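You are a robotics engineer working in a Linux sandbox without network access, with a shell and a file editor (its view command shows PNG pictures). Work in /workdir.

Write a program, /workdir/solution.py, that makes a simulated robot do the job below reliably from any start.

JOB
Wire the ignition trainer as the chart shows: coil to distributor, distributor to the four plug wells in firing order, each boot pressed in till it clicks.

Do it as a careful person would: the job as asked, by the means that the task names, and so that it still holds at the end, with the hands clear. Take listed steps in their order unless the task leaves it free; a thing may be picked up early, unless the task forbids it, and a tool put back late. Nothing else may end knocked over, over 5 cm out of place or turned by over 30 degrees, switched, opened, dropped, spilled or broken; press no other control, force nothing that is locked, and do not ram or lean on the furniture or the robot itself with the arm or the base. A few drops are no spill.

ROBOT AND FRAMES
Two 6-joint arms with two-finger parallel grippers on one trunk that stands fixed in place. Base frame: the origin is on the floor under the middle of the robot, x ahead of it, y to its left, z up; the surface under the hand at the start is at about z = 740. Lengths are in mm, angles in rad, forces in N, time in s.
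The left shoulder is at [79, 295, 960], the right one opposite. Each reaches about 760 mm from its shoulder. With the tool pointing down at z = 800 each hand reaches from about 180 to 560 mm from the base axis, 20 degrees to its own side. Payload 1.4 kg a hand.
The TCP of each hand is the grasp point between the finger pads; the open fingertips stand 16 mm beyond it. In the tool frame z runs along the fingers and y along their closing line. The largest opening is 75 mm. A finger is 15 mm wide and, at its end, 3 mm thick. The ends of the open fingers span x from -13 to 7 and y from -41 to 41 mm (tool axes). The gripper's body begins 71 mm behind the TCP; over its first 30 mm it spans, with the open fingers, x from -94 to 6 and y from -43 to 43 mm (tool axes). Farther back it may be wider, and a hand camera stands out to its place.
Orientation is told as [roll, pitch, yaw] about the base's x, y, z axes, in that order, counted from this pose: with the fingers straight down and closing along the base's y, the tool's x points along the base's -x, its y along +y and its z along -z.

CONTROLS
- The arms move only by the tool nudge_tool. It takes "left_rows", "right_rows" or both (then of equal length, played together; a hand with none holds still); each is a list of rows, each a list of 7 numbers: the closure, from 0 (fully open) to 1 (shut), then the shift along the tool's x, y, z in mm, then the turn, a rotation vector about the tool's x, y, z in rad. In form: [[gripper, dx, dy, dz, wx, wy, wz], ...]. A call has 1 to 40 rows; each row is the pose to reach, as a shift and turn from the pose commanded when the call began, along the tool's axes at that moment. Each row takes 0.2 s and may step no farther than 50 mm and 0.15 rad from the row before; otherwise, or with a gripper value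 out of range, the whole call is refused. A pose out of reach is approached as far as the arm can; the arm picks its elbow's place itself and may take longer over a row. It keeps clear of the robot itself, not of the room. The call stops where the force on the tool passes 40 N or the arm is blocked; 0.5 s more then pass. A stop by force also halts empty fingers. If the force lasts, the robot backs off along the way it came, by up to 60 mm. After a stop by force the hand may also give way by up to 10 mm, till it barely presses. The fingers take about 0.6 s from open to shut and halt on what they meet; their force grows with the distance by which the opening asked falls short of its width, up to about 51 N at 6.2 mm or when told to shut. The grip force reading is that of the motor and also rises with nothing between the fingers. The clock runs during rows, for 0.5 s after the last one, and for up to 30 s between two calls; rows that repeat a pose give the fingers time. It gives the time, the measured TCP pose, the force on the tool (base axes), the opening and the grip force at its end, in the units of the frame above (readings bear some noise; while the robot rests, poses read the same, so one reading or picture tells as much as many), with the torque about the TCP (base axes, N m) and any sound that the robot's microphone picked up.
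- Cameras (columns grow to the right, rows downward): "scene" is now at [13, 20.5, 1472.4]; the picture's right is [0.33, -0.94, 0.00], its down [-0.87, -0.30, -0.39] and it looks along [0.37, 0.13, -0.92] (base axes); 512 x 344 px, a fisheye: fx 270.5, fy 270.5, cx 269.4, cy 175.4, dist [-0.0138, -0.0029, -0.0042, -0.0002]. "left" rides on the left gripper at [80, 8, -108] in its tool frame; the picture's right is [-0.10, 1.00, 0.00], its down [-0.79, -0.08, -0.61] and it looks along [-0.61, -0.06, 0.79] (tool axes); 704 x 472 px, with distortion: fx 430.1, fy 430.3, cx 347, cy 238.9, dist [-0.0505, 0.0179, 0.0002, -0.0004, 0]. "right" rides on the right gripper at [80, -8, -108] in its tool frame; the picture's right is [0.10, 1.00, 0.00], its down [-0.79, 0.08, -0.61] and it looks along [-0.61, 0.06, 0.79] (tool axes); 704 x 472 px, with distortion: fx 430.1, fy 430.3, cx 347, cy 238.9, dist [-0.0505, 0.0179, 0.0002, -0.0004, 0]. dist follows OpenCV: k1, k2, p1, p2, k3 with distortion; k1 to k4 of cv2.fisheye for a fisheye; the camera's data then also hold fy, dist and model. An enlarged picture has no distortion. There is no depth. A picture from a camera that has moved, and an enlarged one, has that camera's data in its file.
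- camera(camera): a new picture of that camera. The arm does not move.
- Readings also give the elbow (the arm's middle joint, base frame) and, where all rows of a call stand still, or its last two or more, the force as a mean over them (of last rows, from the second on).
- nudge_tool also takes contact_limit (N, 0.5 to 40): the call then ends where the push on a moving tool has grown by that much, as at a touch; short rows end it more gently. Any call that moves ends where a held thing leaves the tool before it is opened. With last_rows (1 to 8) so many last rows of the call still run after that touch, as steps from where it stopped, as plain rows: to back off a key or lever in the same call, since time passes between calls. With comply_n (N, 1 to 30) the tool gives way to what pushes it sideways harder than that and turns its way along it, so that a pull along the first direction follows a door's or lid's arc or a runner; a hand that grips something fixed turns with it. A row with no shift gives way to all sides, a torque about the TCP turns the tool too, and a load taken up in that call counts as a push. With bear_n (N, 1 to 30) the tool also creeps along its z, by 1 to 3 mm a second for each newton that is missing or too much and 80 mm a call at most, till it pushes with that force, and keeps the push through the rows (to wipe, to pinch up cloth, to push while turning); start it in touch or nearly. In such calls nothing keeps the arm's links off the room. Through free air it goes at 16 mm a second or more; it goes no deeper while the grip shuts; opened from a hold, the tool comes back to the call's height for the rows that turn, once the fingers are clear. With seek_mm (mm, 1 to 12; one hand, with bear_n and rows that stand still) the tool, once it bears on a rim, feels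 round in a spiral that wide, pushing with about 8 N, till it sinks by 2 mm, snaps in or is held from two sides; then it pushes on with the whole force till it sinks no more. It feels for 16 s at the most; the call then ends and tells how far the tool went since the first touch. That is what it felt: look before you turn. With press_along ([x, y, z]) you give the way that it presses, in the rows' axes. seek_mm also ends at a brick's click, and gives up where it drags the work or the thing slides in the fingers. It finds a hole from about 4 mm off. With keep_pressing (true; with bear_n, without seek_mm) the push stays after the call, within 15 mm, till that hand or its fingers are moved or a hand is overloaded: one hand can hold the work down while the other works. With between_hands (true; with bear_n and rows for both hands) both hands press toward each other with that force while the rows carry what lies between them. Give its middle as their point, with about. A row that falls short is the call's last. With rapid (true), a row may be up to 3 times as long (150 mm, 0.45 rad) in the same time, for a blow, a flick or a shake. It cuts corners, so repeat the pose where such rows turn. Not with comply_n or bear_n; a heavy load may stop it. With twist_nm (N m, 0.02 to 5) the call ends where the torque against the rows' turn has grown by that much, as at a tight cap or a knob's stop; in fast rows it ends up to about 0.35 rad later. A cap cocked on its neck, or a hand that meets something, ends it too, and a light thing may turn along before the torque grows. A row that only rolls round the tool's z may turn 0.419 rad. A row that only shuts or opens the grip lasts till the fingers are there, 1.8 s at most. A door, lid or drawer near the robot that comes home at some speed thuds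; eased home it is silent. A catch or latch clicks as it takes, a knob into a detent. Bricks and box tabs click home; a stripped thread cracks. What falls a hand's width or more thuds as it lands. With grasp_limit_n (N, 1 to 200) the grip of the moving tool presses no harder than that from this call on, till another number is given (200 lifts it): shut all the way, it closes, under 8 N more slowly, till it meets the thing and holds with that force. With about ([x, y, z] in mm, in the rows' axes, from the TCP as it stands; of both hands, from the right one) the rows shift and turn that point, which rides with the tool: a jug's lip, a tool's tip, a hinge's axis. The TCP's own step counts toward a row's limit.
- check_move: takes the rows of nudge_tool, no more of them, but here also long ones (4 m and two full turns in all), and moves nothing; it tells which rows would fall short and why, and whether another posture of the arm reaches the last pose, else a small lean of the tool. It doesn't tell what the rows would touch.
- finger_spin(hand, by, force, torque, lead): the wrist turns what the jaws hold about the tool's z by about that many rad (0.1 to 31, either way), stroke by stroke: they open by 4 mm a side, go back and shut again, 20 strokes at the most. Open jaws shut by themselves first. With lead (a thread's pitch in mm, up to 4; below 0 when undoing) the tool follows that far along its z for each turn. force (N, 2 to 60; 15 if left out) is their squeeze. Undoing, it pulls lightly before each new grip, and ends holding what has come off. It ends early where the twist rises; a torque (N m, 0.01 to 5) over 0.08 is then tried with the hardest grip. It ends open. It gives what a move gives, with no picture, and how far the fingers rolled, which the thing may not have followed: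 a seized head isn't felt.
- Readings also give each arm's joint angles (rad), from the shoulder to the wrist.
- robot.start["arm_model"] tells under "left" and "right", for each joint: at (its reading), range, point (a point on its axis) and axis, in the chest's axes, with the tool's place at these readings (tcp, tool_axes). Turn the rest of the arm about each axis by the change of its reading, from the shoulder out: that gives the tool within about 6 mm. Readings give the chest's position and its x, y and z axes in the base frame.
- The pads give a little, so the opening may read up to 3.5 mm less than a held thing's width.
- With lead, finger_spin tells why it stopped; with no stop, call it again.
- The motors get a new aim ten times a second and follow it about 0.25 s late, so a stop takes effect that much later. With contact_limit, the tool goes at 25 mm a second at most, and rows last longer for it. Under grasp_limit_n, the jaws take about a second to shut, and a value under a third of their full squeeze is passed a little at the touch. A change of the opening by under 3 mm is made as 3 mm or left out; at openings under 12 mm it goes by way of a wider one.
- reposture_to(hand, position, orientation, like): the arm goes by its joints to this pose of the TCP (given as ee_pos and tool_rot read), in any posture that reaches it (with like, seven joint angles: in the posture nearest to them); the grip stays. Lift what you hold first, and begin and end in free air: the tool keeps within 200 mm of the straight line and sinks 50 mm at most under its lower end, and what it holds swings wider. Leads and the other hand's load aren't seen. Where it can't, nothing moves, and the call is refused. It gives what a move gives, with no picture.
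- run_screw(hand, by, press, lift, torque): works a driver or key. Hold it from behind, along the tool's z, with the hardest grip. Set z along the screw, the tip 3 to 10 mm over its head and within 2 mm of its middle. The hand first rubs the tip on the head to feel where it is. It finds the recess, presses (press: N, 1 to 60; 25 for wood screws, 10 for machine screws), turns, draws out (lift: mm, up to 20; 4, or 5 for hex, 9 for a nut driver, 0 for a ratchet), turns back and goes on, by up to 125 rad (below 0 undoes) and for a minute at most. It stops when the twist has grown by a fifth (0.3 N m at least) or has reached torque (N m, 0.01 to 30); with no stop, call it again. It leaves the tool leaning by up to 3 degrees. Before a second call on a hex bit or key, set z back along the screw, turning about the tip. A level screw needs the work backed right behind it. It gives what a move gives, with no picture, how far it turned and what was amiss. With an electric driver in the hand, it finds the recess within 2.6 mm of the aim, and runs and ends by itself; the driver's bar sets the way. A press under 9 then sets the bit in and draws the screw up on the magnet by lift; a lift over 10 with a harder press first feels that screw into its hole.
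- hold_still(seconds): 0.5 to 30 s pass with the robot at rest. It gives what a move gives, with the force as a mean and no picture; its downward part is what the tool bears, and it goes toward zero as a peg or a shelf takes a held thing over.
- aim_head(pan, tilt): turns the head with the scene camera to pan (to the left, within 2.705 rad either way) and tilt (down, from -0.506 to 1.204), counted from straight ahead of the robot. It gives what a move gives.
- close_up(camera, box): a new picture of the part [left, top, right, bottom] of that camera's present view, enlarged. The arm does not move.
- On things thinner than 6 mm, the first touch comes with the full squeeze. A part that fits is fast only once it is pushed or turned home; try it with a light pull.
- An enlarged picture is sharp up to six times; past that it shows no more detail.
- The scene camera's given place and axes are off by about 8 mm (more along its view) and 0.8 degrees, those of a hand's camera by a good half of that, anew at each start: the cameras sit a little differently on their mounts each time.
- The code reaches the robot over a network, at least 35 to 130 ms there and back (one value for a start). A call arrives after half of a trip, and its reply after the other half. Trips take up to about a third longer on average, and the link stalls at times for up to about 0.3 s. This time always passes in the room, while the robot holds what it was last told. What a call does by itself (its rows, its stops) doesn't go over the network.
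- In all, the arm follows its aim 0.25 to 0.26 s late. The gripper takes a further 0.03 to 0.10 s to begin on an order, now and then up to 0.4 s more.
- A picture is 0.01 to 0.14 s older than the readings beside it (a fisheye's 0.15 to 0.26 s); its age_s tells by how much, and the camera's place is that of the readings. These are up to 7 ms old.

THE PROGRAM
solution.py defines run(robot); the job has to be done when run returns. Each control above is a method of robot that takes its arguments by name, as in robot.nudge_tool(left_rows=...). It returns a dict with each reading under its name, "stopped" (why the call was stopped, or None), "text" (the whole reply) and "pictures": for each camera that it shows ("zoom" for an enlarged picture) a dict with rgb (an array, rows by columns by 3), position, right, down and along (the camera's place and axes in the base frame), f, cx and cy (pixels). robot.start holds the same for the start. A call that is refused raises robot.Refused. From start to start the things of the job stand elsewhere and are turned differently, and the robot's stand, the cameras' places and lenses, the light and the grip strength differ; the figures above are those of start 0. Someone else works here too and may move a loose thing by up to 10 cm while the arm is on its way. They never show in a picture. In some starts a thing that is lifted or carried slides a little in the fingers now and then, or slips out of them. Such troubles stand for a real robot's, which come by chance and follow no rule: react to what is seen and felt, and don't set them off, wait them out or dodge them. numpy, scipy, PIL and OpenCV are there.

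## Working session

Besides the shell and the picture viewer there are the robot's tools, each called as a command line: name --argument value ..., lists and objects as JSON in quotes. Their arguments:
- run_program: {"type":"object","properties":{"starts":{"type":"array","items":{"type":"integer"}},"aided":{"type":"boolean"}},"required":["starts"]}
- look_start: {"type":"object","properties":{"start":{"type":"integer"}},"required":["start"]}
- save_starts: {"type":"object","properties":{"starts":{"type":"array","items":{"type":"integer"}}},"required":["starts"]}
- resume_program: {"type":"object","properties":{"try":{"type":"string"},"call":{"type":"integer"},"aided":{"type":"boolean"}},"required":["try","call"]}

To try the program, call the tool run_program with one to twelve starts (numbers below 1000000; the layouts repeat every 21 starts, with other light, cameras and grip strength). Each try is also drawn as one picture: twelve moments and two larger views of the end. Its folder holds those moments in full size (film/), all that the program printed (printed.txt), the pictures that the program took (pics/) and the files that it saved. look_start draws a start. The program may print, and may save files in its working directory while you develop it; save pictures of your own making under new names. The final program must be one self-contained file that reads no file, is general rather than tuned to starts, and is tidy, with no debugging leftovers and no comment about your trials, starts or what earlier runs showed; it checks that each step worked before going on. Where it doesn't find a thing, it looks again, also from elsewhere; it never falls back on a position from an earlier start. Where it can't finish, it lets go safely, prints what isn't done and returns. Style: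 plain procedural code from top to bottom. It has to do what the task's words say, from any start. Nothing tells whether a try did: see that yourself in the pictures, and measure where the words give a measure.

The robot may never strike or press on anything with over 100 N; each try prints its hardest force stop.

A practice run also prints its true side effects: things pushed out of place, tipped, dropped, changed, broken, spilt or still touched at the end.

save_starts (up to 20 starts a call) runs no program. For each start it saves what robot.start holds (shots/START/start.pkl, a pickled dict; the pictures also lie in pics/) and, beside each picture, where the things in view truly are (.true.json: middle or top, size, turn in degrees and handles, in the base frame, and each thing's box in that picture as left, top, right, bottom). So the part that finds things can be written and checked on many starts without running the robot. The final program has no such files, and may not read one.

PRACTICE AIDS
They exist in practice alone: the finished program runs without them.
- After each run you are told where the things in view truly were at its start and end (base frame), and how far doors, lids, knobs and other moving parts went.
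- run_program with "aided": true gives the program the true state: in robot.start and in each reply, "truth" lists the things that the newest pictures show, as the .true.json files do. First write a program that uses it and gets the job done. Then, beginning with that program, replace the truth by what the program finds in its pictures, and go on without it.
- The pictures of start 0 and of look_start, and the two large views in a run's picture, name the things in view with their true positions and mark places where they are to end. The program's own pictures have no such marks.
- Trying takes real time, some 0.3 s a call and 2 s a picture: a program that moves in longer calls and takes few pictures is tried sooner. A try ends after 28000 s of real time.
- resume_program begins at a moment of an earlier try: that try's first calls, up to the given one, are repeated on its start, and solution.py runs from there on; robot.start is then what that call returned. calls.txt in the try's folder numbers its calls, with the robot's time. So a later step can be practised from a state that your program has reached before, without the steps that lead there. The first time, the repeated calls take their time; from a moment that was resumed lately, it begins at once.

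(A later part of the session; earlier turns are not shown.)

```bash
cd /workdir; cat kv.py; grep -n "\[k" runs/035_start0/log.txt | cut -c1-110 | tail -26; cat parts/60_take* parts/80_job*
```

```text
from P import *
import sys
run=glob.glob(f'/workdir/runs/{sys.argv[1]}*')[0]; ims=[]
for k in sys.argv[2:]:
    o=load(f'{run}/k{k}.pkl'); o=o if isinstance(o,(list,tuple)) else [o]
    cams=[c for c in o if isinstance(c,dict)]; rest=[c for c in o if not isinstance(c,dict)]
    for c in cams:
        im=c['rgb'][...,::-1].copy()
        for b in rest:
            if isinstance(b,np.ndarray): overlay(c,b,1,(0,255,255),im)
            elif b is not None: overlay(c,boot_outline(b,c['position']),1,(0,255,0),im)
        ims.append(label(im,k))
n=len(ims); sheet(ims,min(n,3) if n!=4 else 2,width=600 if n>2 else 704)
64: 464 spot 0.99 [-0.28 12.34  1.47] [ 0.07  0.08 -0.99] [k19]
66: 466 spot 0.98 [-0.67 18.73  0.84] [ 0.07  0.05 -1.  ] [k20]
68: 468 spot 0.98 [-0.38 15.53  1.37] [ 0.07  0.06 -1.  ] [k21]
70: 470 spot 0.98 [-0.31 15.72  1.38] [ 0.07  0.07 -1.  ] [k22]
72: 472 spot 0.98 [-0.18 13.83  1.66] [ 0.07  0.08 -0.99] [k23]
77: 477 [k24]
79: 483 held right 0.69 [33.28  0.42 21.21] 65.12 0.0 0.35 10.5 [k25]
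82: 490 held right 0.93 [33.22  0.45 21.34] 65.15 0.01 0.0 16.3 [k26]
83: 490 trainer 0.29 [0. 0. 0.] [k27]
85: 493 held right 0.94 [33.2   0.44 21.4 ] 65.14 0.01 0.0 16.3 [k28]
86: 493 trainer 0.37 [-3.12 -0.11  1.27] [k29]
90: 502 trainer 0.43 [ 0.16 -1.41 -0.02] [k30]
94: 504 trainer 0.41 [ 0.66 -1.05 -0.1 ] [k31]
98: 507 trainer 0.33 [0. 0. 0.] [k32]
102: 511 trainer 0.33 [0. 0. 0.] [k33]
106: 513 trainer 0.33 [0. 0. 0.] [k34]
110: 522 trainer 0.33 [0. 0. 0.] [k35]
114: 524 trainer 0.42 [ 0.51 -0.58 -0.44] [k36]
118: 534 trainer 0.41 [-0.34  0.64 -0.86] [k37]
122: 538 trainer 0.45 [ 0.65 -0.02  0.25] [k38]
126: 547 trainer 0.44 [-0.15  0.14  0.03] [k39]
130: 553 trainer 0.45 [ 0.07 -0.11  0.04] [k40]
134: 555 trainer 0.41 [-0.17  0.01  0.05] [k41]
138: 563 trainer 0.34 [0. 0. 0.] [k42]
142: 565 trainer 0.45 [ 0.21  0.37 -0.83] [k43]
144: 567 TROUBLE a boot does not go into tower 2 [k44]


# ---------------------------------------------------------------- taking a boot

# The angle between the fingers and a boot. Its tip then is in the hand camera's view, and its cord
# passes the fingers' slides.
GRIP_SLANT, HANGING_SLANT = 1.07, 1.17
GRIP_BACK = {"short": 30.0, "long": 39.0, "cord": 93.0}  # from the tip to where the fingers hold
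GRIP_DEPTH = 9.0  # of the boot's axis beyond the TCP
STAND_OFF = 65.0


def grip_pose(boot, approach, slant, by_cord=False):
    """The tool's pose on a boot or its cord, for one or many directions (square to the boot) from which it comes.

    With a slant below zero the hand is turned round, its camera on the side of the cord."""
    z = np.cos(slant) * boot.axis + abs(np.sin(slant)) * approach
    x = np.sin(slant) * boot.axis - np.sign(slant) * np.cos(slant) * approach
    back, depth = (GRIP_BACK["cord"], 4.0) if by_cord else (GRIP_BACK[boot.kind], GRIP_DEPTH)
    return boot.tip - back * boot.axis - depth * z, np.stack([x, np.cross(z, x), z], -1)


def in_fingers(boot, p, R):
    """The boot in the frame of a tool that shuts on it at this pose."""
    return new_boot(boot.kind, boot.colour, (boot.tip - p) @ R * (1, 0, 1), unit(boot.axis @ R * (1, 0, 1)))


def plan_grip(job, hand, boot, liked, slants):
    """The cost, approach and slant of the best way to take a boot, near the approach that is liked."""
    swings, plans = np.linspace(-np.pi, np.pi, 36, endpoint=False), []
    approaches = about(boot.axis, swings) @ across(liked, boot.axis)
    for slant in slants:
        p, R = grip_pose(boot, approaches, slant)
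        q, room = reach(job, hand, p - np.array([0, 0.5, 1])[:, None, None] * STAND_OFF * R[..., 2], R[None])
        table, other = room_around(job, hand, q, 31)
        cords = room_around(job, hand, q, 31, wide=True)[1].min(0)
        room, table, other = room.min(0), table.min(0), other.min(0)
        costs = (np.abs(swings) + 2 * abs(slant - slants[0]) + 8 * np.clip(0.15 - room, 0, 1)
                 + 0.4 * np.clip(1 - table, 0, 99) + 0.1 * np.clip(15 - other, 0, 99)
                 + 0.05 * np.clip(5 - cords, 0, 99))
        costs[(room < 0.03) | (table < -5) | (other < 0)] = np.inf
        plans.append((costs.min(), approaches[costs.argmin()], slant))
    return min(plans, key=lambda plan: plan[0])


def boot_picture(job, hand):
    return tinted(hand_camera(hand, hand_picture(job, hand), job.arms[hand].errors))


def close_on(job, hand, boot, approach, slant, deeper=0.0, by_cord=False):
    """Go in from the stand-off and shut the fingers on the boot, or on the cord behind it."""
    p, R = grip_pose(boot, across(approach, boot.axis), slant, by_cord)
    least, most = (2, 9) if by_cord else (7.5, 19)
    settle(job, hand, p - 26 * R[:, 2], R, 1.5, 2)
    glide(job, hand, p + deeper * R[:, 2], R, 8, free=False)
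    at, axes = tool_pose(job, hand)
    log("at grip", (at - p) @ R, turn_of(R.T @ axes))
    set_fingers(job, hand, 0)
    log("opening", opening_of(job, hand), job.reply[hand + "_finger_force"])
    if not least < opening_of(job, hand) < most:
        set_fingers(job, hand, opening_of(job, hand) + 30)
        glide(job, hand, p - STAND_OFF * R[:, 2], R)
        raise Trouble(f"the {hand} hand has missed a boot")
    job.arms[hand].held, job.arms[hand].least_opening = in_fingers(boot, at, axes), least


def measure_held(job, hand, afresh):
    """Measure how the boot lies in the hand. Gives the pictures, with the boot blotted out."""
    arm = job.arms[hand]
    pictures = [hand_picture(job, hand, around) for around in [None] * afresh + [arm.held.tip]]
    cams = [placed(picture, *mount(hand, arm.errors)) for picture in pictures]
    spread = np.array([6, 1.5, 7, 0.15, 0.05, 0.08] if afresh else [1.5, 0.7, 1.5, 0.05, 0.03, 0.02])
    held = fit_held(cams, arm.held, np.clip(1 - opening_of(job, hand) / 16, 0, 1), spread)
    log("held", hand, held.merit, held.tip, np.degrees(np.arctan2(held.axis[0], held.axis[2])), held.axis[1], held.narrowed, opening_of(job, hand), keep=(cams[0], held) if afresh else None)
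    if held.merit < 0.4:
        raise Trouble(f"the boot is not seen in the {hand} hand")
    arm.held = held
    nose, radius, length = BOOTS[held.kind]
    parts = [np.vstack([arc(held.tip - back * held.axis, r, ANY, RING, Y, np.cross(held.axis, Y))[:, 0] for back in ends])
             for r, ends in ((radius, (0, nose)), (BOOT_RADIUS, (nose, length)))]
    return [dict(picture, hidden=picture["hidden"] | blotted(cam, parts, 7)) for picture, cam in zip(pictures, cams)]


def well_held(job, hand):
    """Measure the held boot, and tell whether it lies in the fingers so that it can be plugged in."""
    try:
        measure_held(job, hand, afresh=True)
    except Trouble:
        return False
    held = job.arms[hand].held
    grip = held.tip[0] / held.axis[0]
    depth, behind = held.tip[2] - grip * held.axis[2], grip - GRIP_BACK[held.kind]
    log("grip", hand, depth, behind)
    return -12 < depth < 19 and -8 < behind < 15 and 0.8 < np.arccos(held.axis[2]) < 1.3


def take_lying(job, hand, boot, approach, slant):
    p, R = grip_pose(boot, approach, slant)
    set_fingers(job, hand, 31)
    travel(job, hand, p - STAND_OFF * R[:, 2], R)
    cam = boot_picture(job, hand)
    seen = fit_boot([cam], boot, np.array([6, 6, 4, 0.07, 0.07, 0.08]))
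    log("lying", hand, seen.merit, seen.tip - boot.tip, seen.axis, boot.axis, keep=(cam, seen))
    if seen.merit < 0.4:
        raise Trouble("a boot is no longer where it was")
    close_on(job, hand, seen, approach, slant, deeper=4)
    at, axes = tool_pose(job, hand)
    glide(job, hand, at + 50 * UP, axes)


# ---------------------------------------------------------------- holding a lead up

HOIST_PITCH = 0.45  # by which the held boot points down
# How the free boot hangs then. For a cord's length: how far its back is beside and below the held
# boot's back, and how it leans.
HANGING = np.array([(240, 190, 127, 0.5), (280, 187, 186, 0.3), (370, 175, 286, 0.12), (490, 155, 419, 0.03),
                    (590, 140, 520, 0.0)])


def held_boot(job, hand):
    """The boot that a hand holds, in the world."""
    (p, R), held = tool_pose(job, hand), job.arms[hand].held
    return new_boot(held.kind, held.colour, p + R @ held.tip, R @ held.axis)


def holding_axes(held, axis, approach):
    """The tool's axes at which the held boot has this axis, the fingers coming along approach."""
    inward = across(UP, held.axis)
    return (np.stack(np.broadcast_arrays(axis, approach, np.cross(axis, approach)), -1)
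            @ np.array([held.axis, inward, np.cross(held.axis, inward)]))


def hoist(job, hand, length, place, side):
    """Hold the lead so that the back of its free boot hangs at the place, the hand to this side of it.

    Gives that boot's axis."""
    held, swings, plans = job.arms[hand].held, np.arange(-2.4, 2.5, 0.15), []
    aside, below, lean = (np.interp(length, HANGING[:, 0], column) for column in HANGING.T[1:])
    for bearing in np.arange(0.3, 2.0, 0.2):
        outward = heading(side * bearing)
        axis = np.cos(HOIST_PITCH) * outward - np.sin(HOIST_PITCH) * UP
        R = holding_axes(held, axis, about(axis, swings) @ across(-UP, axis))
        p = place + aside * outward + below * UP - R @ held.back
        q, room = reach(job, hand, p, R)
        costs = (2 * abs(bearing - 1.45) + 0.3 * np.abs(swings) + 6 * np.clip(0.25 - room, 0, 9)
                 + 0.03 * np.clip(40 - np.minimum(*room_around(job, hand, q, wide=True)), 0, 999))
        plans.append((costs.min(), p[costs.argmin()], R[costs.argmin()], outward))
    _, p, R, outward = min(plans, key=lambda plan: plan[0])
    log("hoist", _, p, outward, R[:, 2], reach(job, hand, p, R)[1])
    travel(job, hand, p, R, 24)
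    return -np.sin(lean) * outward - np.cos(lean) * UP


def spot_boot(cam, expected, spread):
    """The boot in a hand picture that is most like the expected one, within about spread (mm) of it."""
    depth, dice = (expected.back - cam["position"]) @ cam["along"], np.random.default_rng(0)
    pixels = cord_ends(cam, expected.colour, int(9 * cam["f"] / depth), 3)
    pixels = pixels[size(pixels - project(cam, expected.back)) < 1.2 * spread * cam["f"] / depth]
    if not len(pixels):
        return None
    sights = ray(cam, pixels[dice.integers(len(pixels), size=30000)])
    ranges = size(expected.back - cam["position"]) + spread * dice.uniform(-1, 1, (len(sights), 1))
    axes = unit(expected.axis + 0.25 * dice.standard_normal(sights.shape))
    tips = cam["position"] + ranges * sights + BOOTS[expected.kind][2] * axes
    best = boot_merit([cam], new_boot(expected.kind, expected.colour, tips, axes)).argmax()
    sideways = across(axes[best], sights[best])
    axis = unit(sideways + sights[best] * (expected.axis @ sights[best]) / size(np.cross(expected.axis, sights[best])))
    boot = fit_boot([cam], new_boot(expected.kind, expected.colour, tips[best], axis), np.r_[[8.0] * 3, [0.1] * 3])
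    log("spot", boot.merit, boot.back - expected.back, boot.axis, keep=(cam, boot))
    return boot if boot.merit > 0.45 else None


def look_at(job, hand, point, azimuth, distance):
    """Bring the hand to where its camera sees the point from the side, from near this azimuth."""
    options = [(abs(swing) + abs(tilt - 0.95), tool_axes(azimuth + swing, tilt))
               for swing in np.arange(-0.6, 0.61, 0.15) for tilt in (0.5, 0.75, 0.95)]
    costs, R = (np.array(part) for part in zip(*options))
    p = point - R @ (mount(hand, job.arms[hand].errors)[0] + distance * unit([-0.45, 0, 0.89]))
    q, room = reach(job, hand, p, R)
    costs += 10 * np.clip(0.12 - room, 0, 9) + 0.05 * np.clip(30 - np.minimum(*room_around(job, hand, q)), 0, 999)
    travel(job, hand, p[costs.argmin()], R[costs.argmin()])


def take_hanging(job, hand, boot, by_cord=False):
    """Take a boot that hangs in the air, coming along the table's edge with nothing dark behind it."""
    cost, approach, slant = plan_grip(job, hand, boot, heading(-1.6 * SIDE[hand]), (HANGING_SLANT,))
    if not np.isfinite(cost):
        raise Trouble("a hanging boot is out of reach")
    p, R = grip_pose(boot, approach, slant)
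    travel(job, hand, p - STAND_OFF * R[:, 2], R)
    sightings = []
    for _ in range(12):
        seen = spot_boot(boot_picture(job, hand), boot, 45)
        if not seen:
            raise Trouble("a hanging boot was lost from view")
        sightings.append(seen)
        tips = np.array([each.tip for each in sightings[-3:]])
        swing = size(tips - tips.mean(0)).max()
        log("hanging", swing, job.reply["time"])
        if swing < 2.5 and len(sightings) == 3:
            break
        if swing >= 2.5:
            sightings = []
        job.reply = job.robot.hold_still(seconds=0.5 if sightings else min(1 + swing, 12))
    else:
        raise Trouble("a hanging boot does not come to rest")
    boot = new_boot(boot.kind, boot.colour, tips.mean(0), unit(sum(each.axis for each in sightings)))
    log("final", boot.back, boot.axis)
    close_on(job, hand, boot, approach, slant + 0.1 * by_cord, by_cord=by_cord)


def let_go(job, hand, distance=STAND_OFF, opening=30):
    job.arms[hand].held = None
    set_fingers(job, hand, opening)
    p, R = tool_pose(job, hand)
    glide(job, hand, p - distance * R[:, 2], R)


def plan_laying(job, hand, held, length, owner):
    """The cost and the tool's pose of the best way to lay a held boot down for the owner's hand,
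    with its lead stretched out along the trainer's front."""
    lane, s, plans = job.site.origin[0] - np.interp(length, (370, 590), (135, 200)), SIDE[owner], []
    ys = np.arange(length / 2 + 30, -100, -20)
    for bend, swing in itertools.product(np.arange(0, 1.7, 0.2), (0, -0.25, 0.25, -0.5, 0.5)):
        axis = heading(s * (np.pi / 2 + bend))
        backs = np.c_[0 * ys + lane - 50 * bend, s * ys, 0 * ys + TABLE + BOOT_RADIUS + 5]
        boots = new_boot(held.kind, held.colour, backs + BOOTS[held.kind][2] * axis, axis)
        R = holding_axes(held, axis, about(axis, swing) @ -UP)
        p, (grips, grip_axes) = boots.tip - R @ held.tip, grip_pose(boots, -UP, GRIP_SLANT)
        q, room = reach(job, hand, p, R[None])
        room = np.minimum(room, reach(job, owner, grips, grip_axes[None])[1])
        table, other = room_around(job, hand, q, 30)
        costs = (5 * bend + 2 * abs(swing) + (ys[0] - ys) / 200 + 30 * np.clip(0.2 - room, 0, 9)
                 + 0.2 * np.clip(15 - other, 0, 99) + 0.4 * np.clip(-table, 0, 99))
        plans.append((costs.min(), p[costs.argmin()], R))
    return min(plans, key=lambda plan: plan[0])


def lay_down(job, hand, length, owner):
    held, s = job.arms[hand].held, SIDE[owner]
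    _, p, R = plan_laying(job, hand, held, length, owner)
    x, y, _ = p + R @ held.back
    log("lay", x, y, R @ held.axis, R[:, 2])
    hoist(job, hand, length, np.array([x, s * max(s * y - length - 20, -330), 840]), s)
    path, room = straight(job, hand, p + 25 * UP, R)
    if room < 0 or room_around(job, hand, path, wide=True)[1].min() < 0 or not follow(job, {hand: path}, 16):
        travel(job, hand, p + 25 * UP, R, 16)
    glide(job, hand, p, R, 10, free=False)
    let_go(job, hand)


# ---------------------------------------------------------------- the job

def sockets_of(lead):
    return dict(zip(SIDE, LEADS[lead][1:]))


def leads_left(job):
    return [lead for lead in LEADS if not job.seated.issuperset(LEADS[lead][1:])]


def clutter(view, boot):
    """How much lies over a boot or where the fingers come down beside it, from 0 to about 1."""
    def share(names, alongs, asides):
        along, aside = np.array(list(itertools.product(alongs, asides)), float).T[:, :, None]
        pixels = project(view, grip + along * boot.axis + aside * unit(np.cross(UP, boot.axis)))
        return np.max([sample(view[name], pixels[None]) for name in names], 0).mean()

    grip = boot.tip - GRIP_BACK[boot.kind] * boot.axis
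    return (2 * share(("red", "blue", "rubber"), np.arange(-16, 13, 2), (-20, -17, -14, 14, 17, 20))
            + 2 * share(("red", "blue"), np.arange(-10, 26, 2), (-6, 0, 6)))


def owner_of(lead, boot, hand):
    """The hand that is to plug in a boot of this lead; this hand, if either will do."""
    return hand if boot.kind == boot_for(sockets_of(lead)[hand])[0] else OTHER[hand]


def pick_up(job, lead, view, boots, to_wire):
    """Take from the table the end of the lead that is surest and lies freest, to wire it or to move it.

    Where no grip will do for wiring, it is taken so that it can be laid down for a better one."""
    options, fit_slants = [], (GRIP_SLANT, GRIP_SLANT + 0.1, GRIP_SLANT - 0.07)
    for boot, hand, slants in itertools.product([boot for boot in boots if boot.odds[lead] > 0.05], SIDE,
                                                (fit_slants, (np.pi / 2,), (-np.pi / 2, -1.3, -1.1))):
        cost, *grip = plan_grip(job, hand, boot, -UP, slants)
        if np.isfinite(cost):
            owner = owner_of(lead, boot, hand)
            sound = to_wire and owner == hand and slants is fit_slants and (lead, hand) != (PASSED_ON, "left")
            if not sound:
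                cost += 7 + plan_laying(job, hand, in_fingers(boot, *grip_pose(boot, *grip)), LEADS[lead][0], owner)[0]
            cost += (6 * clutter(view, boot) - 4 * np.log(boot.odds[lead] * boot.merit)
                     + 3 * sum(size(place - boot.tip) < 12 for place in job.tried))
            log("option", hand, boot.kind, boot.tip, grip[1], cost, boot.odds[lead], boot.merit, clutter(view, boot))
            options.append((cost, hand, boot, grip, sound))
    if not options:
        raise Trouble(f"no end of {lead} was found within reach")
    _, hand, boot, grip, job.sound = min(options, key=lambda option: option[0])
    job.in_hand = lead
    job.tried.append(boot.tip)
    take_lying(job, hand, boot, *grip)


def put_down(job, hand):
    park(job, OTHER[hand])
    lay_down(job, hand, LEADS[job.in_hand][0], owner_of(job.in_hand, job.arms[hand].held, hand))
    job.moved.add(job.in_hand)


def take_first_end(job, lead):
    """Pick the lead up, unless a shorter one, which may lie on it, has to be laid aside first."""
    view, boots = survey(job, leads_left(job))
    covers = [other for other in leads_left(job) if LEADS[other][0] < LEADS[lead][0] and other not in job.moved
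              and not any(boot.alone and boot.odds[other] > 0.7 for boot in boots)]
    pick_up(job, covers[0] if covers else lead, view, boots, to_wire=not covers)


def take_other_end(job, lead, holder):
    """Hold the lead up by one end, and take the end that hangs down with the free hand."""
    hand, length, place = OTHER[holder], LEADS[lead][0], np.array([0.5 * job.site.origin[0] + 85, 0, 870])
    set_fingers(job, hand, 65)
    park(job, hand)
    axis = hoist(job, holder, length, place, SIDE[holder])
    job.sound = False
    if not well_held(job, holder):
        raise Trouble(f"the {holder} hand holds its boot badly")
    look_at(job, hand, place + 25 * axis, SIDE[holder] * 1.65, 260)
    kind, colour = boot_for(sockets_of(lead)[hand])
    for wait in (5, 3, 3):
        job.reply = job.robot.hold_still(seconds=wait)
        boot = spot_boot(boot_picture(job, hand), new_boot(kind, colour, place + BOOTS[kind][2] * axis, axis), 80)
        if boot and abs(boot.back[2] - place[2]) < 50:
            break
    else:
        raise Trouble(f"no boot hangs where the free end of {lead} should")
    job.sound = True
    take_hanging(job, hand, boot, by_cord=lead == PASSED_ON)
    if lead != PASSED_ON and not well_held(job, hand):
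        let_go(job, hand)
        raise Trouble(f"the {hand} hand has taken its boot badly")


def pass_on(job):
    """Let the right hand take the boot that the left one holds by its cord."""
    set_fingers(job, "right", 45)
    carry(job, {"left": ready_pose(job, "left", LEADS[PASSED_ON][1])})
    take_hanging(job, "right", held_boot(job, "left"))
    log(keep=scene_picture(job, mouth_of(job, "well 1") + 60 * UP, 110))
    let_go(job, "left")
    park(job, "left")


def wire(job, sockets):
    """Bring the held ends before their sockets, plug in the first of them and let go of it."""
    poses = {hand: ready_pose(job, hand, socket) for hand, socket in sockets.items()}
    carry(job, poses)
    hand, socket = next(iter(sockets.items()))
    if not well_held(job, hand):
        carry(job, {holder: (p - 40 * X - 50 * UP, R) for holder, (p, R) in poses.items()})
        let_go(job, hand)
        raise Trouble(f"a boot has slid in the {hand} hand")
    checkpoint(job, "front" + socket.replace(" ", ""))
    plug(job, hand, socket)
    log(keep=scene_picture(job, mouth_of(job, "well 1") + 60 * UP, 110))
    let_go(job, hand, 40, 23)
    withdraw(job, hand)


def unplug(job, hand, socket):
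    """Take a seated boot out again, to lift the lead whose other end has been lost."""
    (kind, colour), way = boot_for(socket), way_into(job, socket)
    boot = new_boot(kind, colour, mouth_of(job, socket) - BOOTS[kind][0] * UP, -UP)
    p, R = grip_pose(boot, way, HANGING_SLANT)
    set_fingers(job, hand, 26)
    travel(job, hand, p - 40 * R[:, 2] + entry_of(job, socket, 30), R)
    job.arms[hand].socket = socket
    glide(job, hand, p - 40 * R[:, 2], R)
    close_on(job, hand, boot, way, HANGING_SLANT)
    pull_out(job, hand, socket)
    job.sound = True


def advance(job, lead):
    """Take the next step with this lead, by what the hands hold and what is plugged in."""
    sockets, holders = sockets_of(lead), [hand for hand in SIDE if job.arms[hand].held]
    log("STEP", lead, holders, job.reply["time"])
    for hand in SIDE:
        withdraw(job, hand)
    if sockets["right"] in job.seated:
        if not holders:
            park(job, "left")
            unplug(job, "right", sockets["right"])
        elif lead == PASSED_ON and "left" in holders:
            pass_on(job)
        else:
            wire(job, {holders[0]: sockets["left"]})
    elif len(holders) == 2:
        wire(job, {hand: sockets[hand] for hand in ("right", "left")})
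    elif not holders:
        checkpoint(job, "begin" + lead[-1] + str(_N[0]))
        take_first_end(job, lead)
    elif job.sound:
        take_other_end(job, lead, holders[0])
    else:
        put_down(job, holders[0])


def work(job):
    for hand in SIDE:
        park(job, hand)
    find_trainer(job)
    for hand in SIDE:
        calibrate(job, hand)
        park(job, hand)
    checkpoint(job, "cal")


def wire_all(job, patience=0):
    setbacks = dict.fromkeys(LEADS, 0)
    while leads_left(job):
        lead = leads_left(job)[0]
        try:
            advance(job, lead)
        except Trouble as trouble:
            log("TROUBLE", trouble, keep=scene_picture(job))
            setbacks[lead] += 1
            if setbacks[lead] > patience:
                raise
    for hand in SIDE:
        park(job, hand)
```

```bash
cd /workdir; cat parts/25_hand* parts/40_motion* devlog.py
```

```text
# ---------------------------------------------------------------- the hand and its camera

# A finger, in tool axes and outward from its inner face: its ridge on the camera's side and the
# slanting edge of its inner face.
FINGER_RIDGE = np.array([(6.5, 3, 16), (6.5, 4, 8), (6.5, 5.6, 0), (6.5, 6.7, -8), (6.5, 12.7, -24),
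                         (6.5, 19.5, -40)])
FINGER_SLANT = np.array([(-4.9, 0, 16), (-8.4, 0, 12), (-14.1, 0, 6), (-20.2, 0, -2), (-29.1, 0, -16),
                         (-41.2, 0, -34)])


def mount(hand, errors=np.zeros(19)):
    """The hand camera's place and axes in the tool's frame."""
    s = SIDE[hand]
    along = unit([-0.609, -0.06 * s, 0.791])
    right = across(np.array([-0.0975 * s, 0.995, 0]), along)
    axes = np.array([right, np.cross(along, right), along])
    return np.array([79.8, 7.8 * s, -108]) + errors[13:16], axes @ turn(errors[16:19]).T


def joints_at_picture(hand, picture):
    place, axes = mount(hand)
    R = camera_axes(picture).T @ axes
    return solve(hand, picture["position"] - R @ place, R)[0]


def hand_camera(hand, picture, errors):
    """The picture with the place and axes that its camera truly had, by the error model."""
    p, R = true_tool(hand, picture["joints"], errors)
    place, axes = mount(hand, errors)
    return placed(picture, p + R @ place, axes @ R.T)


def finger_outline(opening):
    parts = []
    for s in (1, -1):
        ridge, slant = ((edge + (0, opening / 2, 0)) * (1, s, 1) for edge in (FINGER_RIDGE, FINGER_SLANT))
        parts += [line(a, b, s * Y, DARK, 4) for a, b in itertools.pairwise(ridge)]
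        parts += [line(a, b, (UP - X) / 2 - s * Y, DARK, 4) for a, b in itertools.pairwise(slant)]
        parts.append(line(ridge[0] - 2.7 * s * Y, ridge[0] - 0.5 * s * Y, UP, DARK, 4))
    return np.concatenate(parts)


def blotted(cam, bodies, rim):
    """A mask of what convex bodies, given by their corners, hide from the camera."""
    mask = np.zeros(cam["rgb"].shape[:2], np.uint8)
    for corners in bodies:
        hull = cv2.convexHull(np.clip(project(cam, corners), -9000, 9000).astype(np.int32))
        cv2.fillConvexPoly(mask, hull, 1)
        cv2.polylines(mask, [hull], True, 1, rim)
    return mask


def finger_bodies(opening):
    """The fingers, slice by slice, in the tool's frame."""
    ridge = np.vstack([FINGER_RIDGE, (6.5, 27, -64)])
    bodies = []
    for s, (a, b) in itertools.product((1, -1), itertools.pairwise(ridge)):
        corners = [corner for x, y, z in (a, b) for corner in
                   ((x, y, z), (x, 0, z), (np.interp(z, (-64, -2, 16), (-62, -20.2, -4.9)), 0, z))]
        bodies.append((np.array(corners) + (0, opening / 2, 0)) * (1, s, 1))
    return bodies + [np.array(list(itertools.product((7, -94), (-70, 70), (-56, -66))))]


def find_mount(hand, picture, opening, errors, cov):
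    """Refine the camera's mount from the fingers in its picture; also tell how well they fit."""
    edges, picture = finger_outline(opening), dict(picture, hidden=0 * picture["hidden"])

    def views_of(values):
        return [(placed(picture, *mount(hand, np.r_[errors[:13], values])), edges)]

    start = search(views_of, errors[13:], cov[13:, 13:])[0]
    values, spread, fit = adjust(views_of, errors[13:], cov[13:, 13:], start, (5, 3, 2))
    errors, cov = np.r_[errors[:13], values], cov.copy()
    cov[13:, 13:] = spread + np.diag([0.3] * 3 + [0.002] * 3) ** 2
    return errors, cov, fit


PICTURE_NOISE = np.diag([0.8] * 3 + [0.004] * 3) ** 2  # of a camera's pose, beyond the error model


def learn_from(hand, pictures, edges_for, errors, cov):
    """Fit a hand's pictures from one place to outlines in the world, and let the error model follow.

    Gives the fitted camera, the new errors and their covariance, and the fit's support."""
    def change_from(cam, values):
        other = hand_camera(hand, pictures[0], values)
        return np.r_[other["position"] - cam["position"], turn_of(camera_axes(other).T @ camera_axes(cam))]

    def views_of(values):
        moved = nudged_camera(cam, values)
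        return [(placed(picture, moved["position"], camera_axes(moved)), edges) for picture in pictures]

    cam = hand_camera(hand, pictures[0], errors)
    J = np.stack([change_from(cam, errors + d) for d in np.diag(0.01 * ARM_SPREAD)], 1) / (0.01 * ARM_SPREAD)
    S = J @ cov @ J.T + PICTURE_NOISE
    edges = edges_for(cam["position"])
    change = search(views_of, np.zeros(6), S)[0]
    edges = edges_for(cam["position"] + change[:3])
    change, spread, fit = adjust(views_of, np.zeros(6), S, change, (6, 4, 2.5, 2), 0.8)
    gain = cov @ J.T @ np.linalg.inv(S)
    learnt = errors + gain @ change
    learnt += gain @ (J @ (learnt - errors) - change_from(cam, learnt))
    return nudged_camera(cam, change), learnt, cov - gain @ (S - spread) @ gain.T, fit


# ---------------------------------------------------------------- moving the arms

JOINT_STIFFNESS = np.array([80.0, 80, 80, 10, 10, 10])  # N m per rad
JOINT_PLAY = np.array([6, 11, 9, 10, 8, 6]) / 1000  # lead (rad) at which a joint overcomes its friction
MOST_DROOP = np.array([25, 30, 30, 70, 70, 40]) / 1000
STAND = np.array([(0, 0, 165, 400, 0, 900), (-20, 0, 0, 0, 90, 1500)], float)  # the robot's deck and mast


class Trouble(Exception):
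    """A step has not worked."""


def new_arm(reply, hand):
    """What is known of an arm. Its slack is, for each joint, the droop and the play under its aim."""
    q = solve(hand, *read_pose(reply, hand))[0]
    return SimpleNamespace(aim=q, closure=0.0, held=None, least_opening=0.0, socket=None,
                           errors=np.zeros(19), cov=np.diag(ARM_SPREAD ** 2),
                           slack=np.c_[np.zeros(6), JOINT_PLAY],
                           slack_cov=np.tile(np.diag([0.005, 0.002]) ** 2, (6, 1, 1)))


def readings(job, hand):
    return solve(hand, *read_pose(job.reply, hand))[0]


def posture(job, hand):
    """The true joint angles."""
    q = readings(job, hand)
    return q + misreading(hand, q, job.arms[hand].errors)


def tool_pose(job, hand):
    return true_tool(hand, readings(job, hand), job.arms[hand].errors)


def opening_of(job, hand):
    return job.reply[hand + "_gripper_width"]


def reach(job, hand, p, R):
    """The true joint angles for tool poses in the world, and their room (rad) to the limits."""
    errors = job.arms[hand].errors
    return solve(hand, p - errors[10:13], R, errors[:6])


def send(job, aims, **options):
    """Play rows of joint aims, as many for each hand. Tells whether they all ran."""
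    lead_in = max(rows_between(hand, job.arms[hand].aim, rows[0], 44) for hand, rows in aims.items())
    aims = {hand: np.vstack([np.linspace(job.arms[hand].aim, rows[0], 2 + int(lead_in))[1:-1], rows])
            for hand, rows in aims.items()}
    for first in range(0, len(next(iter(aims.values()))), 40):
        rows = {}
        for hand, all_aims in aims.items():
            arm = job.arms[hand]
            chunk = np.clip(all_aims[first:first + 40], JOINT_LOW + 0.01, JOINT_HIGH - 0.01)
            p0, R0 = chain(hand, arm.aim)[:2]
            rows[hand + "_rows"] = [[arm.closure, *((p - p0) @ R0).tolist(), *turn_of(R0.T @ R).tolist()]
                                    for p, R in zip(*chain(hand, chunk)[:2])]
            arm.aim = chunk[-1]
        job.reply = job.robot.nudge_tool(**rows, **options)
        job.clicked |= "snap" in job.reply["text"]
        cut_short = job.reply["stopped"] or "short by" in job.reply["text"]
        for hand in aims if cut_short else ():
            rest_here(job, hand)
        for hand, arm in job.arms.items():
            if arm.held and opening_of(job, hand) < arm.least_opening:
                arm.held = None
                raise Trouble(f"a boot has slipped out of the {hand} hand")
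        if cut_short:
            return False
    return True


def rest_here(job, hand):
    """After a stop, make the pose that the arm has reached its aim."""
    job.arms[hand].aim = readings(job, hand)
    try:
        job.reply = job.robot.reposture_to(hand=hand, position=job.reply[hand + "_ee_pos"],
                                           orientation=job.reply[hand + "_tool_rot"],
                                           like=job.reply[hand + "_joint angles"])
    except job.robot.Refused as refusal:
        print(f"The {hand} arm stays as it is: {refusal}")


def learn_slack(arm, before, aims, after):
    """Follow each joint's droop and play from where it came to rest under the aims."""
    for j in range(6):
        (droop, play), q, last = arm.slack[j], before[j], None
        for aim in aims[:, j]:
            if abs(aim - droop - q) > play - 1e-5:
                last = aim, np.sign(aim - droop - q)
                q = aim - droop - play * last[1]
        arm.slack_cov[j] += np.diag([0.0005 ** 2 + (0.002 * size(after - before)) ** 2, 0.0002 ** 2])
        if last is not None:
            H, surprise = np.array([1, last[1]]), np.clip(q - after[j], -0.025, 0.025)
            arm.slack_cov[j, 0, 0] += (0.5 * surprise) ** 2
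            gain = arm.slack_cov[j] @ H / (H @ arm.slack_cov[j] @ H + 0.004 ** 2)
            arm.slack[j] += gain * surprise
            arm.slack_cov[j] -= np.outer(gain, H @ arm.slack_cov[j])
    arm.slack = np.clip(arm.slack, np.c_[-MOST_DROOP, 0.3 * JOINT_PLAY], np.c_[MOST_DROOP, 2.2 * JOINT_PLAY])


def rows_between(hand, a, b, pace):
    p, R = chain(hand, np.linspace(a, b, 5))[:2]
    swing = max(size(turn_of(R[k].T @ R[k + 1])) for k in range(4))
    return 4 * max(size(np.diff(p, axis=0)).max() / pace, swing / min(0.09, pace / 250))


def follow(job, paths, pace=30, free=True, ease=1, rest=2):
    """Take the hands through postures, each joint's aim leading by its slack. Tells if they got through.

    pace is in mm a row, and it is reached and left over ease rows."""
    lengths = {}
    for hand, path in paths.items():
        path = np.vstack([posture(job, hand), path])
        steps = [rows_between(hand, a, b, pace) + 1e-6 for a, b in itertools.pairwise(path)]
        lengths[hand] = path, np.r_[0, np.cumsum(steps)]
    count = int(np.ceil(max(along[-1] for _, along in lengths.values())))
    shares = np.r_[0, np.cumsum(np.convolve(np.ones(count), np.hanning(ease + 2)[1:-1]))]
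    aims, before = {}, {hand: readings(job, hand) for hand in paths}
    for hand, (path, along) in lengths.items():
        arm, at = job.arms[hand], along[-1] * shares / shares[-1]
        rows = np.stack([np.interp(at, along, joint) for joint in path.T], 1)
        rows = np.array([q - misreading(hand, q - misreading(hand, q, arm.errors), arm.errors) for q in rows])
        lead = arm.slack[:, 1] * np.clip(np.diff(rows, axis=0) / np.diff(shares / shares[-1])[:, None] / 0.0012, -1, 1)
        lead = np.vstack([lead] + [lead[-1]] * rest + [0 * lead[-1]])
        aims[hand] = np.vstack([rows[1:]] + [rows[-1]] * (rest + 1)) + arm.slack[:, 0] + lead
    done = send(job, aims)
    if done and free:
        for hand in paths:
            learn_slack(job.arms[hand], before[hand], aims[hand], readings(job, hand))
    return done


def straight(job, hand, p, R, start=None):
    """Postures along a straight line to a tool pose, and their least room."""
    p0, R0 = start or tool_pose(job, hand)
    swing = turn_of(R @ R0.T)
    share = np.linspace(0, 1, 2 + int(size(p - p0) / 15 + size(swing) / 0.1))[1:]
    q, room = reach(job, hand, p0 + share[:, None] * (p - p0), about(unit(swing), share * size(swing)) @ R0)
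    return q, room.min()


def glide(job, hand, p, R, pace=20, free=True):
    path, room = straight(job, hand, p, R)
    return room > 0 and follow(job, {hand: path}, pace, free)


def settle(job, hand, p, R, within=0.8, tries=4):
    """Bring the tool closely to a pose nearby."""
    for _ in range(tries):
        now, axes = tool_pose(job, hand)
        if size(now - p) < within and size(turn_of(axes.T @ R)) < within / 80:
            break
        glide(job, hand, p, R, 10)
    return size(tool_pose(job, hand)[0] - p)


def set_fingers(job, hand, opening):
    arm = job.arms[hand]
    arm.closure = float(np.clip(1 - opening / 75, 0, 1))
    send(job, {hand: np.array([arm.aim] * 4)})


# ---------------------------------------------------------------- keeping clear

def hand_balls(hand, opening):
    """Balls (x, y, z, radius) that fill the hand, in the tool's frame; the fingers' come first."""
    ridge = [(6.5 - t / 2, t / 2, z, t / 2) for z, t in ((14.5, 3), (4, 5), (-8, 7), (-24, 13), (-40, 19), (-54, 25))]
    slant = [(x + 2, 2, z - 1, 2) for x, _, z in FINGER_SLANT[[0, 2, 3, 4, 5]]] + [(-50, 5, -56, 5)]
    fingers = [(x, s * (y + opening / 2), z, r) for x, y, z, r in ridge + slant for s in (1, -1)]
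    body = [(x, y, -86, 20) for x in (-76, -44, -12) for y in (-25, 25)]
    y = 8 * SIDE[hand]
    return np.array(fingers + body + [(-44, 0, -128, 38), (45, y, -110, 10), (84, y, -113, 18)])


def arm_balls(job, hand, q, opening=None, held=None):
    """Places and radii of balls that fill the hand, a boot in it and the forearm, at postures q."""
    balls = hand_balls(hand, opening_of(job, hand) if opening is None else opening)
    if held:
        balls = np.vstack([balls, [(*held.tip - back * held.axis, r) for back, r in ((5, 5), (22, 9))]])
    p, R, joints, _ = chain(hand, q)
    share = np.linspace(0, 1, 5)[:, None]
    forearm = joints[..., 2:3, :] + share * (joints[..., 3:4, :] - joints[..., 2:3, :])
    places = np.concatenate([p[..., None, :] + balls[:, :3] @ np.swapaxes(R, -1, -2), forearm, joints[..., 4:5, :]], -2)
    return places + job.arms[hand].errors[10:13], np.r_[balls[:, 3], [38] * 6]


def solids_of(job, wide=False):
    """The trainer with the boots that are in it, and the chart behind it; wide adds the cords' arches."""
    solids = [TRAINER_SOLIDS, [(300, -150, 200, 700, 0, 1015)]]
    for name in job.seated:
        x, y, z = SOCKETS[name]
        solids.append([(x, y, 0, 0, BOOT_RADIUS, z + (50 if "well" in name else 36))])
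        if wide:
            solids.append([(0, y, 20, 70, 30, 985)])
    return np.vstack(solids)


def room_around(job, hand, q, opening=None, wide=False):
    """How far (mm) the arm stays from the table, and from all else, at postures q."""
    places, radii = arm_balls(job, hand, q, opening, job.arms[hand].held)
    others, other_radii = arm_balls(job, OTHER[hand], posture(job, OTHER[hand]))
    big = other_radii > 4
    gaps = [gap_to(STAND, places), (size(places[..., None, :] - others[big]) - other_radii[big]).min(-1) - 12]
    if job.site:
        gaps.append(gap_to(solids_of(job, wide), to_trainer(job.site, places)))
    return (places[..., 2] - radii).min(-1) - TABLE, (np.min(gaps, 0) - radii).min(-1)


def travel(job, hand, p, R, pace=36):
    """Take the hand to a pose by a way that keeps clear, over and around what is between."""
    start, (goal, room) = posture(job, hand), reach(job, hand, p, R)
    if room < 0:
        raise Trouble(f"a pose is out of the {hand} arm's reach")
    s, stops = SIDE[hand], [start, goal]
    places = [(at + UP * up - X * back, axes) for at, axes in (tool_pose(job, hand), (p, R))
              for up, back in ((50, 0), (110, 0), (170, 0), (30, 70), (100, 90), (170, 90))]
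    places += [(np.array([300, s * y, 980]), tool_axes(0, 0.3)) for y in (150, 300, 450)]
    stops += [q for q, room in (reach(job, hand, *place) for place in places) if room > 0.02]
    costs, share = np.zeros((len(stops), len(stops))), np.linspace(0, 1, 12)[:, None]
    for a, b in itertools.combinations(range(len(stops)), 2):
        way = stops[a] + share * (stops[b] - stops[a])
        length = 0.25 + size(stops[b] - stops[a])
        table, hard = room_around(job, hand, way)
        soft = np.minimum(room_around(job, hand, way, wide=True)[1], table - 20)
        costs[a, b] = length * (1 + np.mean(np.clip(25 - soft, 0, 60)) / 6 + np.mean(np.clip(20 - hard, 0, 60)) / 2)
        costs[a, b] += 3 * np.clip(6 - min(table[1:].min(), hard[1:].min()), 0, 60)
    before = dijkstra(costs, directed=False, indices=0, return_predecessors=True)[1]
    way = [1]
    while before[way[0]] > 0:
        way.insert(0, before[way[0]])
    if not follow(job, {hand: [stops[k] for k in way]}, pace, ease=12 if job.arms[hand].held else 1):
        raise Trouble(f"the {hand} arm was stopped on its way")


def park(job, hand):
    """Take the hand out to its side, where it hides nothing from the scene camera."""
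    place = np.array([170, SIDE[hand] * 580, 990])
    if size(tool_pose(job, hand)[0] - place) > 30:
        travel(job, hand, place, tool_axes(SIDE[hand] * 1.0, 0.15))


# ---------------------------------------------------------------- taking pictures

def scene_picture(job, point=None, half=45):
    """The scene camera's picture, whole or enlarged around a point, with the camera's error taken off."""
    if point is None:
        job.scene = picture = job.robot.camera(camera="scene")["pictures"]["scene"]
    else:
        pixel = project(nudged_camera(job.scene, job.scene_error), point)
        picture = enlarged(job, "scene", job.scene, pixel, (half, half))
    return nudged_camera(prepared(picture), job.scene_error)


def enlarged(job, camera, whole, pixel, half):
    height, width = whole["rgb"].shape[:2]
    middle = np.clip(pixel, half, np.subtract((width, height), half))
    box = [int(round(v)) for v in (*(middle - half), *(middle + half))]
    return job.robot.close_up(camera=camera, box=box)["pictures"]["zoom"]


def hand_picture(job, hand, around=None):
    """A hand camera's picture, whole or enlarged around a point in the tool's frame."""
    arm = job.arms[hand]
    if around is None:
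        arm.view = picture = job.robot.camera(camera=hand)["pictures"][hand]
    else:
        picture = enlarged(job, hand, arm.view, project(placed(arm.view, *mount(hand, arm.errors)), around), (105, 70))
    picture = prepared(picture)
    picture["joints"] = joints_at_picture(hand, picture)
    in_tool = placed(picture, *mount(hand, arm.errors))
    picture["hidden"] = blotted(in_tool, finger_bodies(opening_of(job, hand)), 7)
    return picture


import sys as _sys, pickle as _pickle, time as _time
_sys.path.insert(0,'/workdir')
np.set_printoptions(precision=2,suppress=True,linewidth=200)
_LOG=open('log.txt','w'); _N=[0]; _JOB=[None]
def _strip(o):
    if isinstance(o,dict): return {k:_strip(v) for k,v in o.items() if k not in('smooth','tones')}
    if isinstance(o,(list,tuple)): return [_strip(v) for v in o]
    return o
def log(*a,keep=None):
    tag=''
    if keep is not None:
        tag=f'[k{len(_KEPT)}]'; _pickle.dump(_strip(keep),open(f'k{len(_KEPT)}.pkl','wb')); _KEPT.append(0)
    print(f'{_N[0]:4d}',*[round(float(v),2) if isinstance(v,(float,np.floating)) else v for v in a],tag,file=_LOG,flush=True)
_KEPT=[]
class _Spy:
    def __init__(s,r): s._r=r; s.start=r.start; s.Refused=r.Refused
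    def __getattr__(s,n):
        def f(**k):
            _N[0]+=1; r=getattr(s._r,n)(**k)
            if 'left_ee_pos' in r:
                ex=[l for l in r['text'].split('\n') if not l.startswith(('left_','right_','chest','head','time','left joints allow','right joints allow','stops so far'))]
                if ex or r['stopped']: log('  !',n,r['stopped'],ex)
            return r
        return f
def checkpoint(job,name):
    d={k:v for k,v in vars(job).items() if k!='robot'}; _pickle.dump((_N[0],_strip(d)),open(f'cp_{name}.pkl','wb')); log('CHECKPOINT',name)
def restore(robot,path):
    n,d=_pickle.load(open(path,'rb')); _N[0]=n; j=new_job(robot); d.pop('reply')
    for h in SIDE: d['arms'][h]=SimpleNamespace(**{**vars(j.arms[h]),**vars(d['arms'][h])})
    vars(j).update(d); j.seated=set(j.seated); return j
def run(robot):
    import traceback
    try: main(robot)
    except Exception: log(traceback.format_exc()[-900:]); print('EXCEPTION')
def truth(job,pat='boot',cam='scene'):
    r=job.robot.camera(camera=cam); T=r.get('truth') or []
    T=T.get('things',T) if isinstance(T,dict) else T
    return [t for t in T if pat in t['name']]
def where(job,hand,socket,tag):
    b=held_boot(job,hand); way=way_into(job,socket); d=b.tip-mouth_of(job,socket)
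    log(' ',socket,tag,np.array([d@way,d@np.cross(UP,way),d[2]]),'tilt',np.degrees([b.axis@way,b.axis@np.cross(UP,way)]),job.reply['time'])
```

```bash
cd /workdir; python kv.py 035 24 26 31 36 43 44; ls runs/035_start0 runs/035_start0/film
```

```text
runs/035_start0:
calls.txt
cp_begin2390.pkl
cp_fronttower2.pkl
cp_frontwell2.pkl
film
film.png
k0.pkl
k1.pkl
k10.pkl
k11.pkl
k12.pkl
k13.pkl
k14.pkl
k15.pkl
k16.pkl
k17.pkl
k18.pkl
k19.pkl
k2.pkl
k20.pkl
k21.pkl
k22.pkl
k23.pkl
k24.pkl
k25.pkl
k26.pkl
k27.pkl
k28.pkl
k29.pkl
k3.pkl
k30.pkl
k31.pkl
k32.pkl
k33.pkl
k34.pkl
k35.pkl
k36.pkl
k37.pkl
k38.pkl
k39.pkl
k4.pkl
k40.pkl
k41.pkl
k42.pkl
k43.pkl
k44.pkl
k5.pkl
k6.pkl
k7.pkl
k8.pkl
k9.pkl
log.txt
pics
printed.txt
solution.py

runs/035_start0/film:
00_673s.png
01_679s.png
02_679s.png
03_719s.png
04_758s.png
05_800s.png
06_800s.png
07_842s.png
08_888s.png
09_930s.png
10_930s.png
11_931s.png
```

View /workdir/v/m.png

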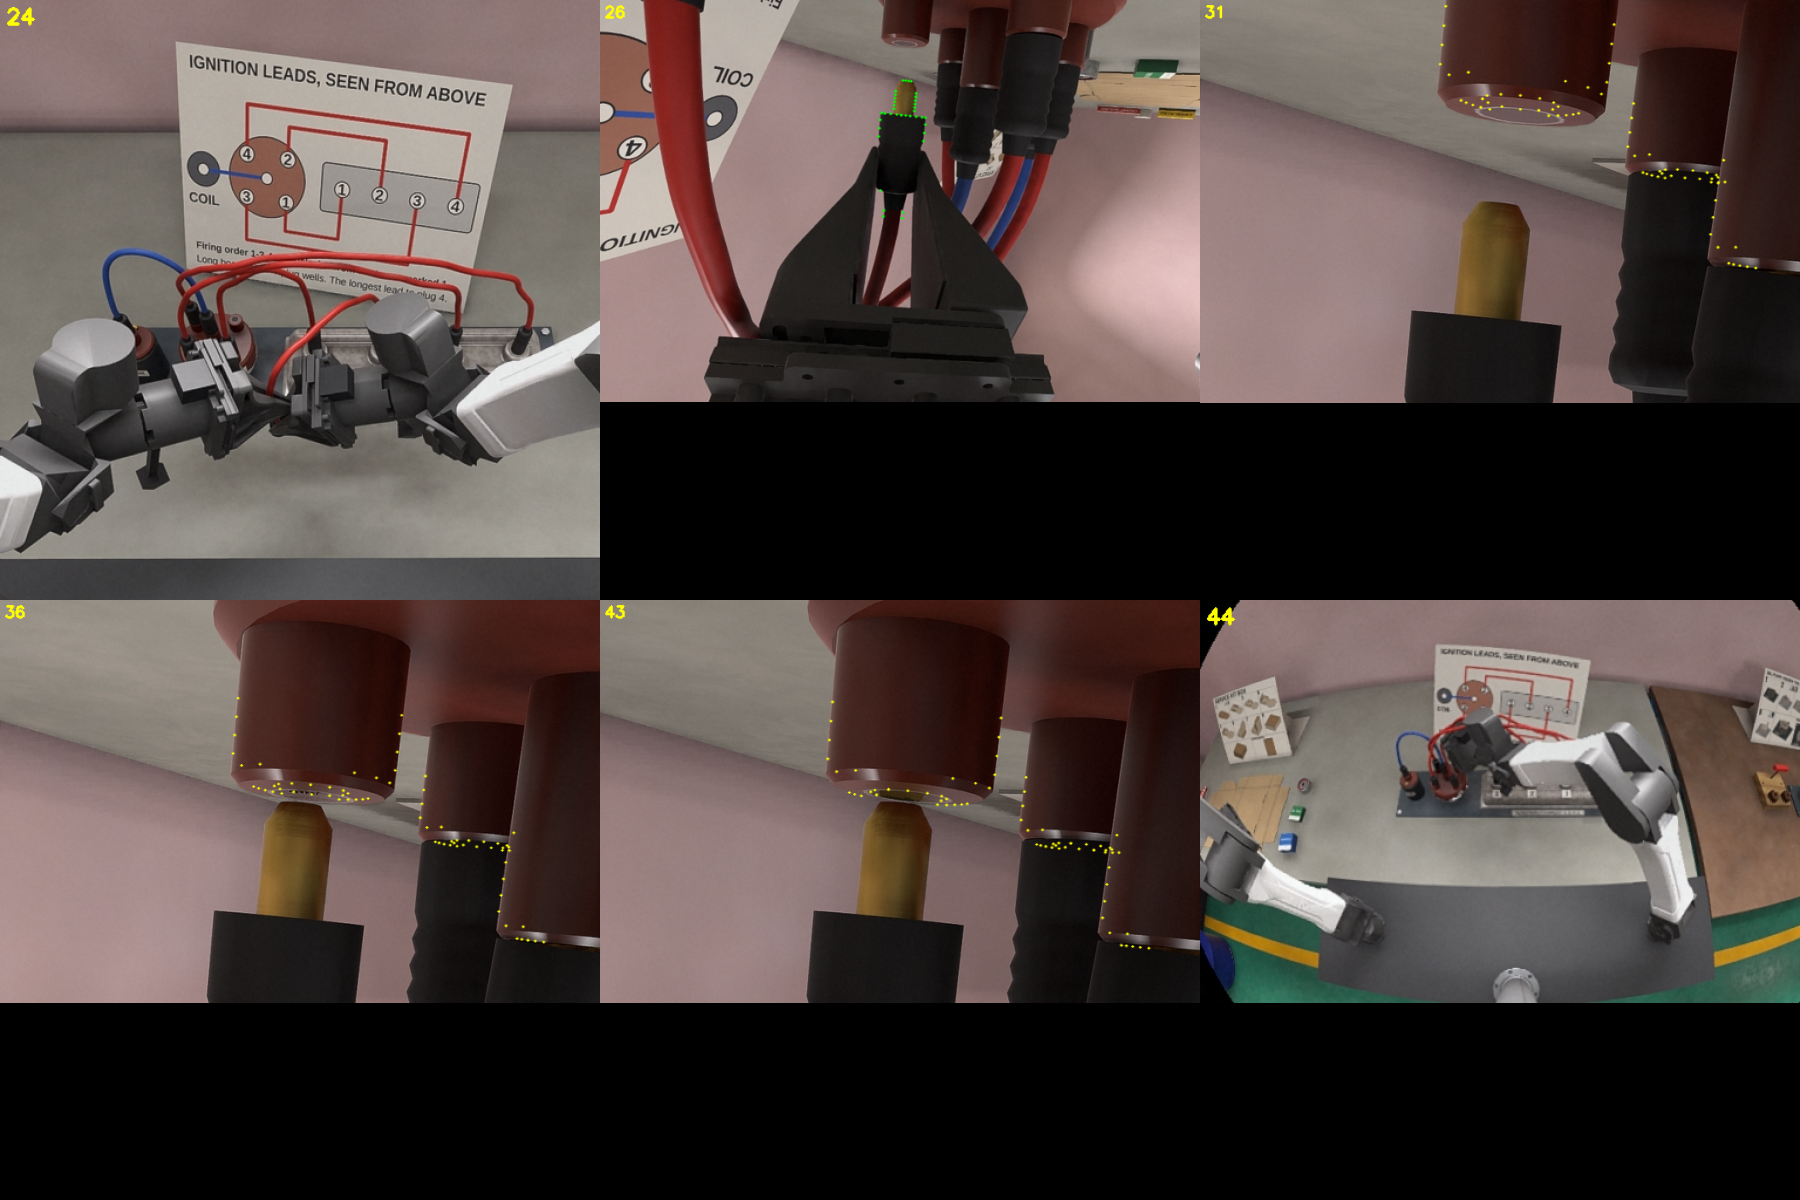

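```bash
cd /workdir; python -c "
import cv2,numpy as np
a=[cv2.imread('runs/035_start0/film/'+f) for f in ('07_842s.png','08_888s.png')]
print(a[0].shape)
cv2.imwrite('v/m.png',np.hstack(a))"; sed -n '490,508p' runs/035_start0/calls.txt | cut -c1-260
```

```text
(400, 640, 3)
490 840.6 s close_up
491 842.4 s nudge_tool
492 842.5 s camera
493 842.5 s close_up
494 844.4 s nudge_tool
495 845.7 s nudge_tool
496 847.3 s nudge_tool
497 848.9 s nudge_tool
498 850.4 s nudge_tool
499 851.8 s nudge_tool
500 853.4 s nudge_tool
501 854.7 s nudge_tool
502 854.8 s close_up
503 856.4 s nudge_tool
504 856.4 s close_up
505 858.0 s nudge_tool
506 859.8 s nudge_tool
507 859.8 s close_up
508 861.5 s nudge_tool
```

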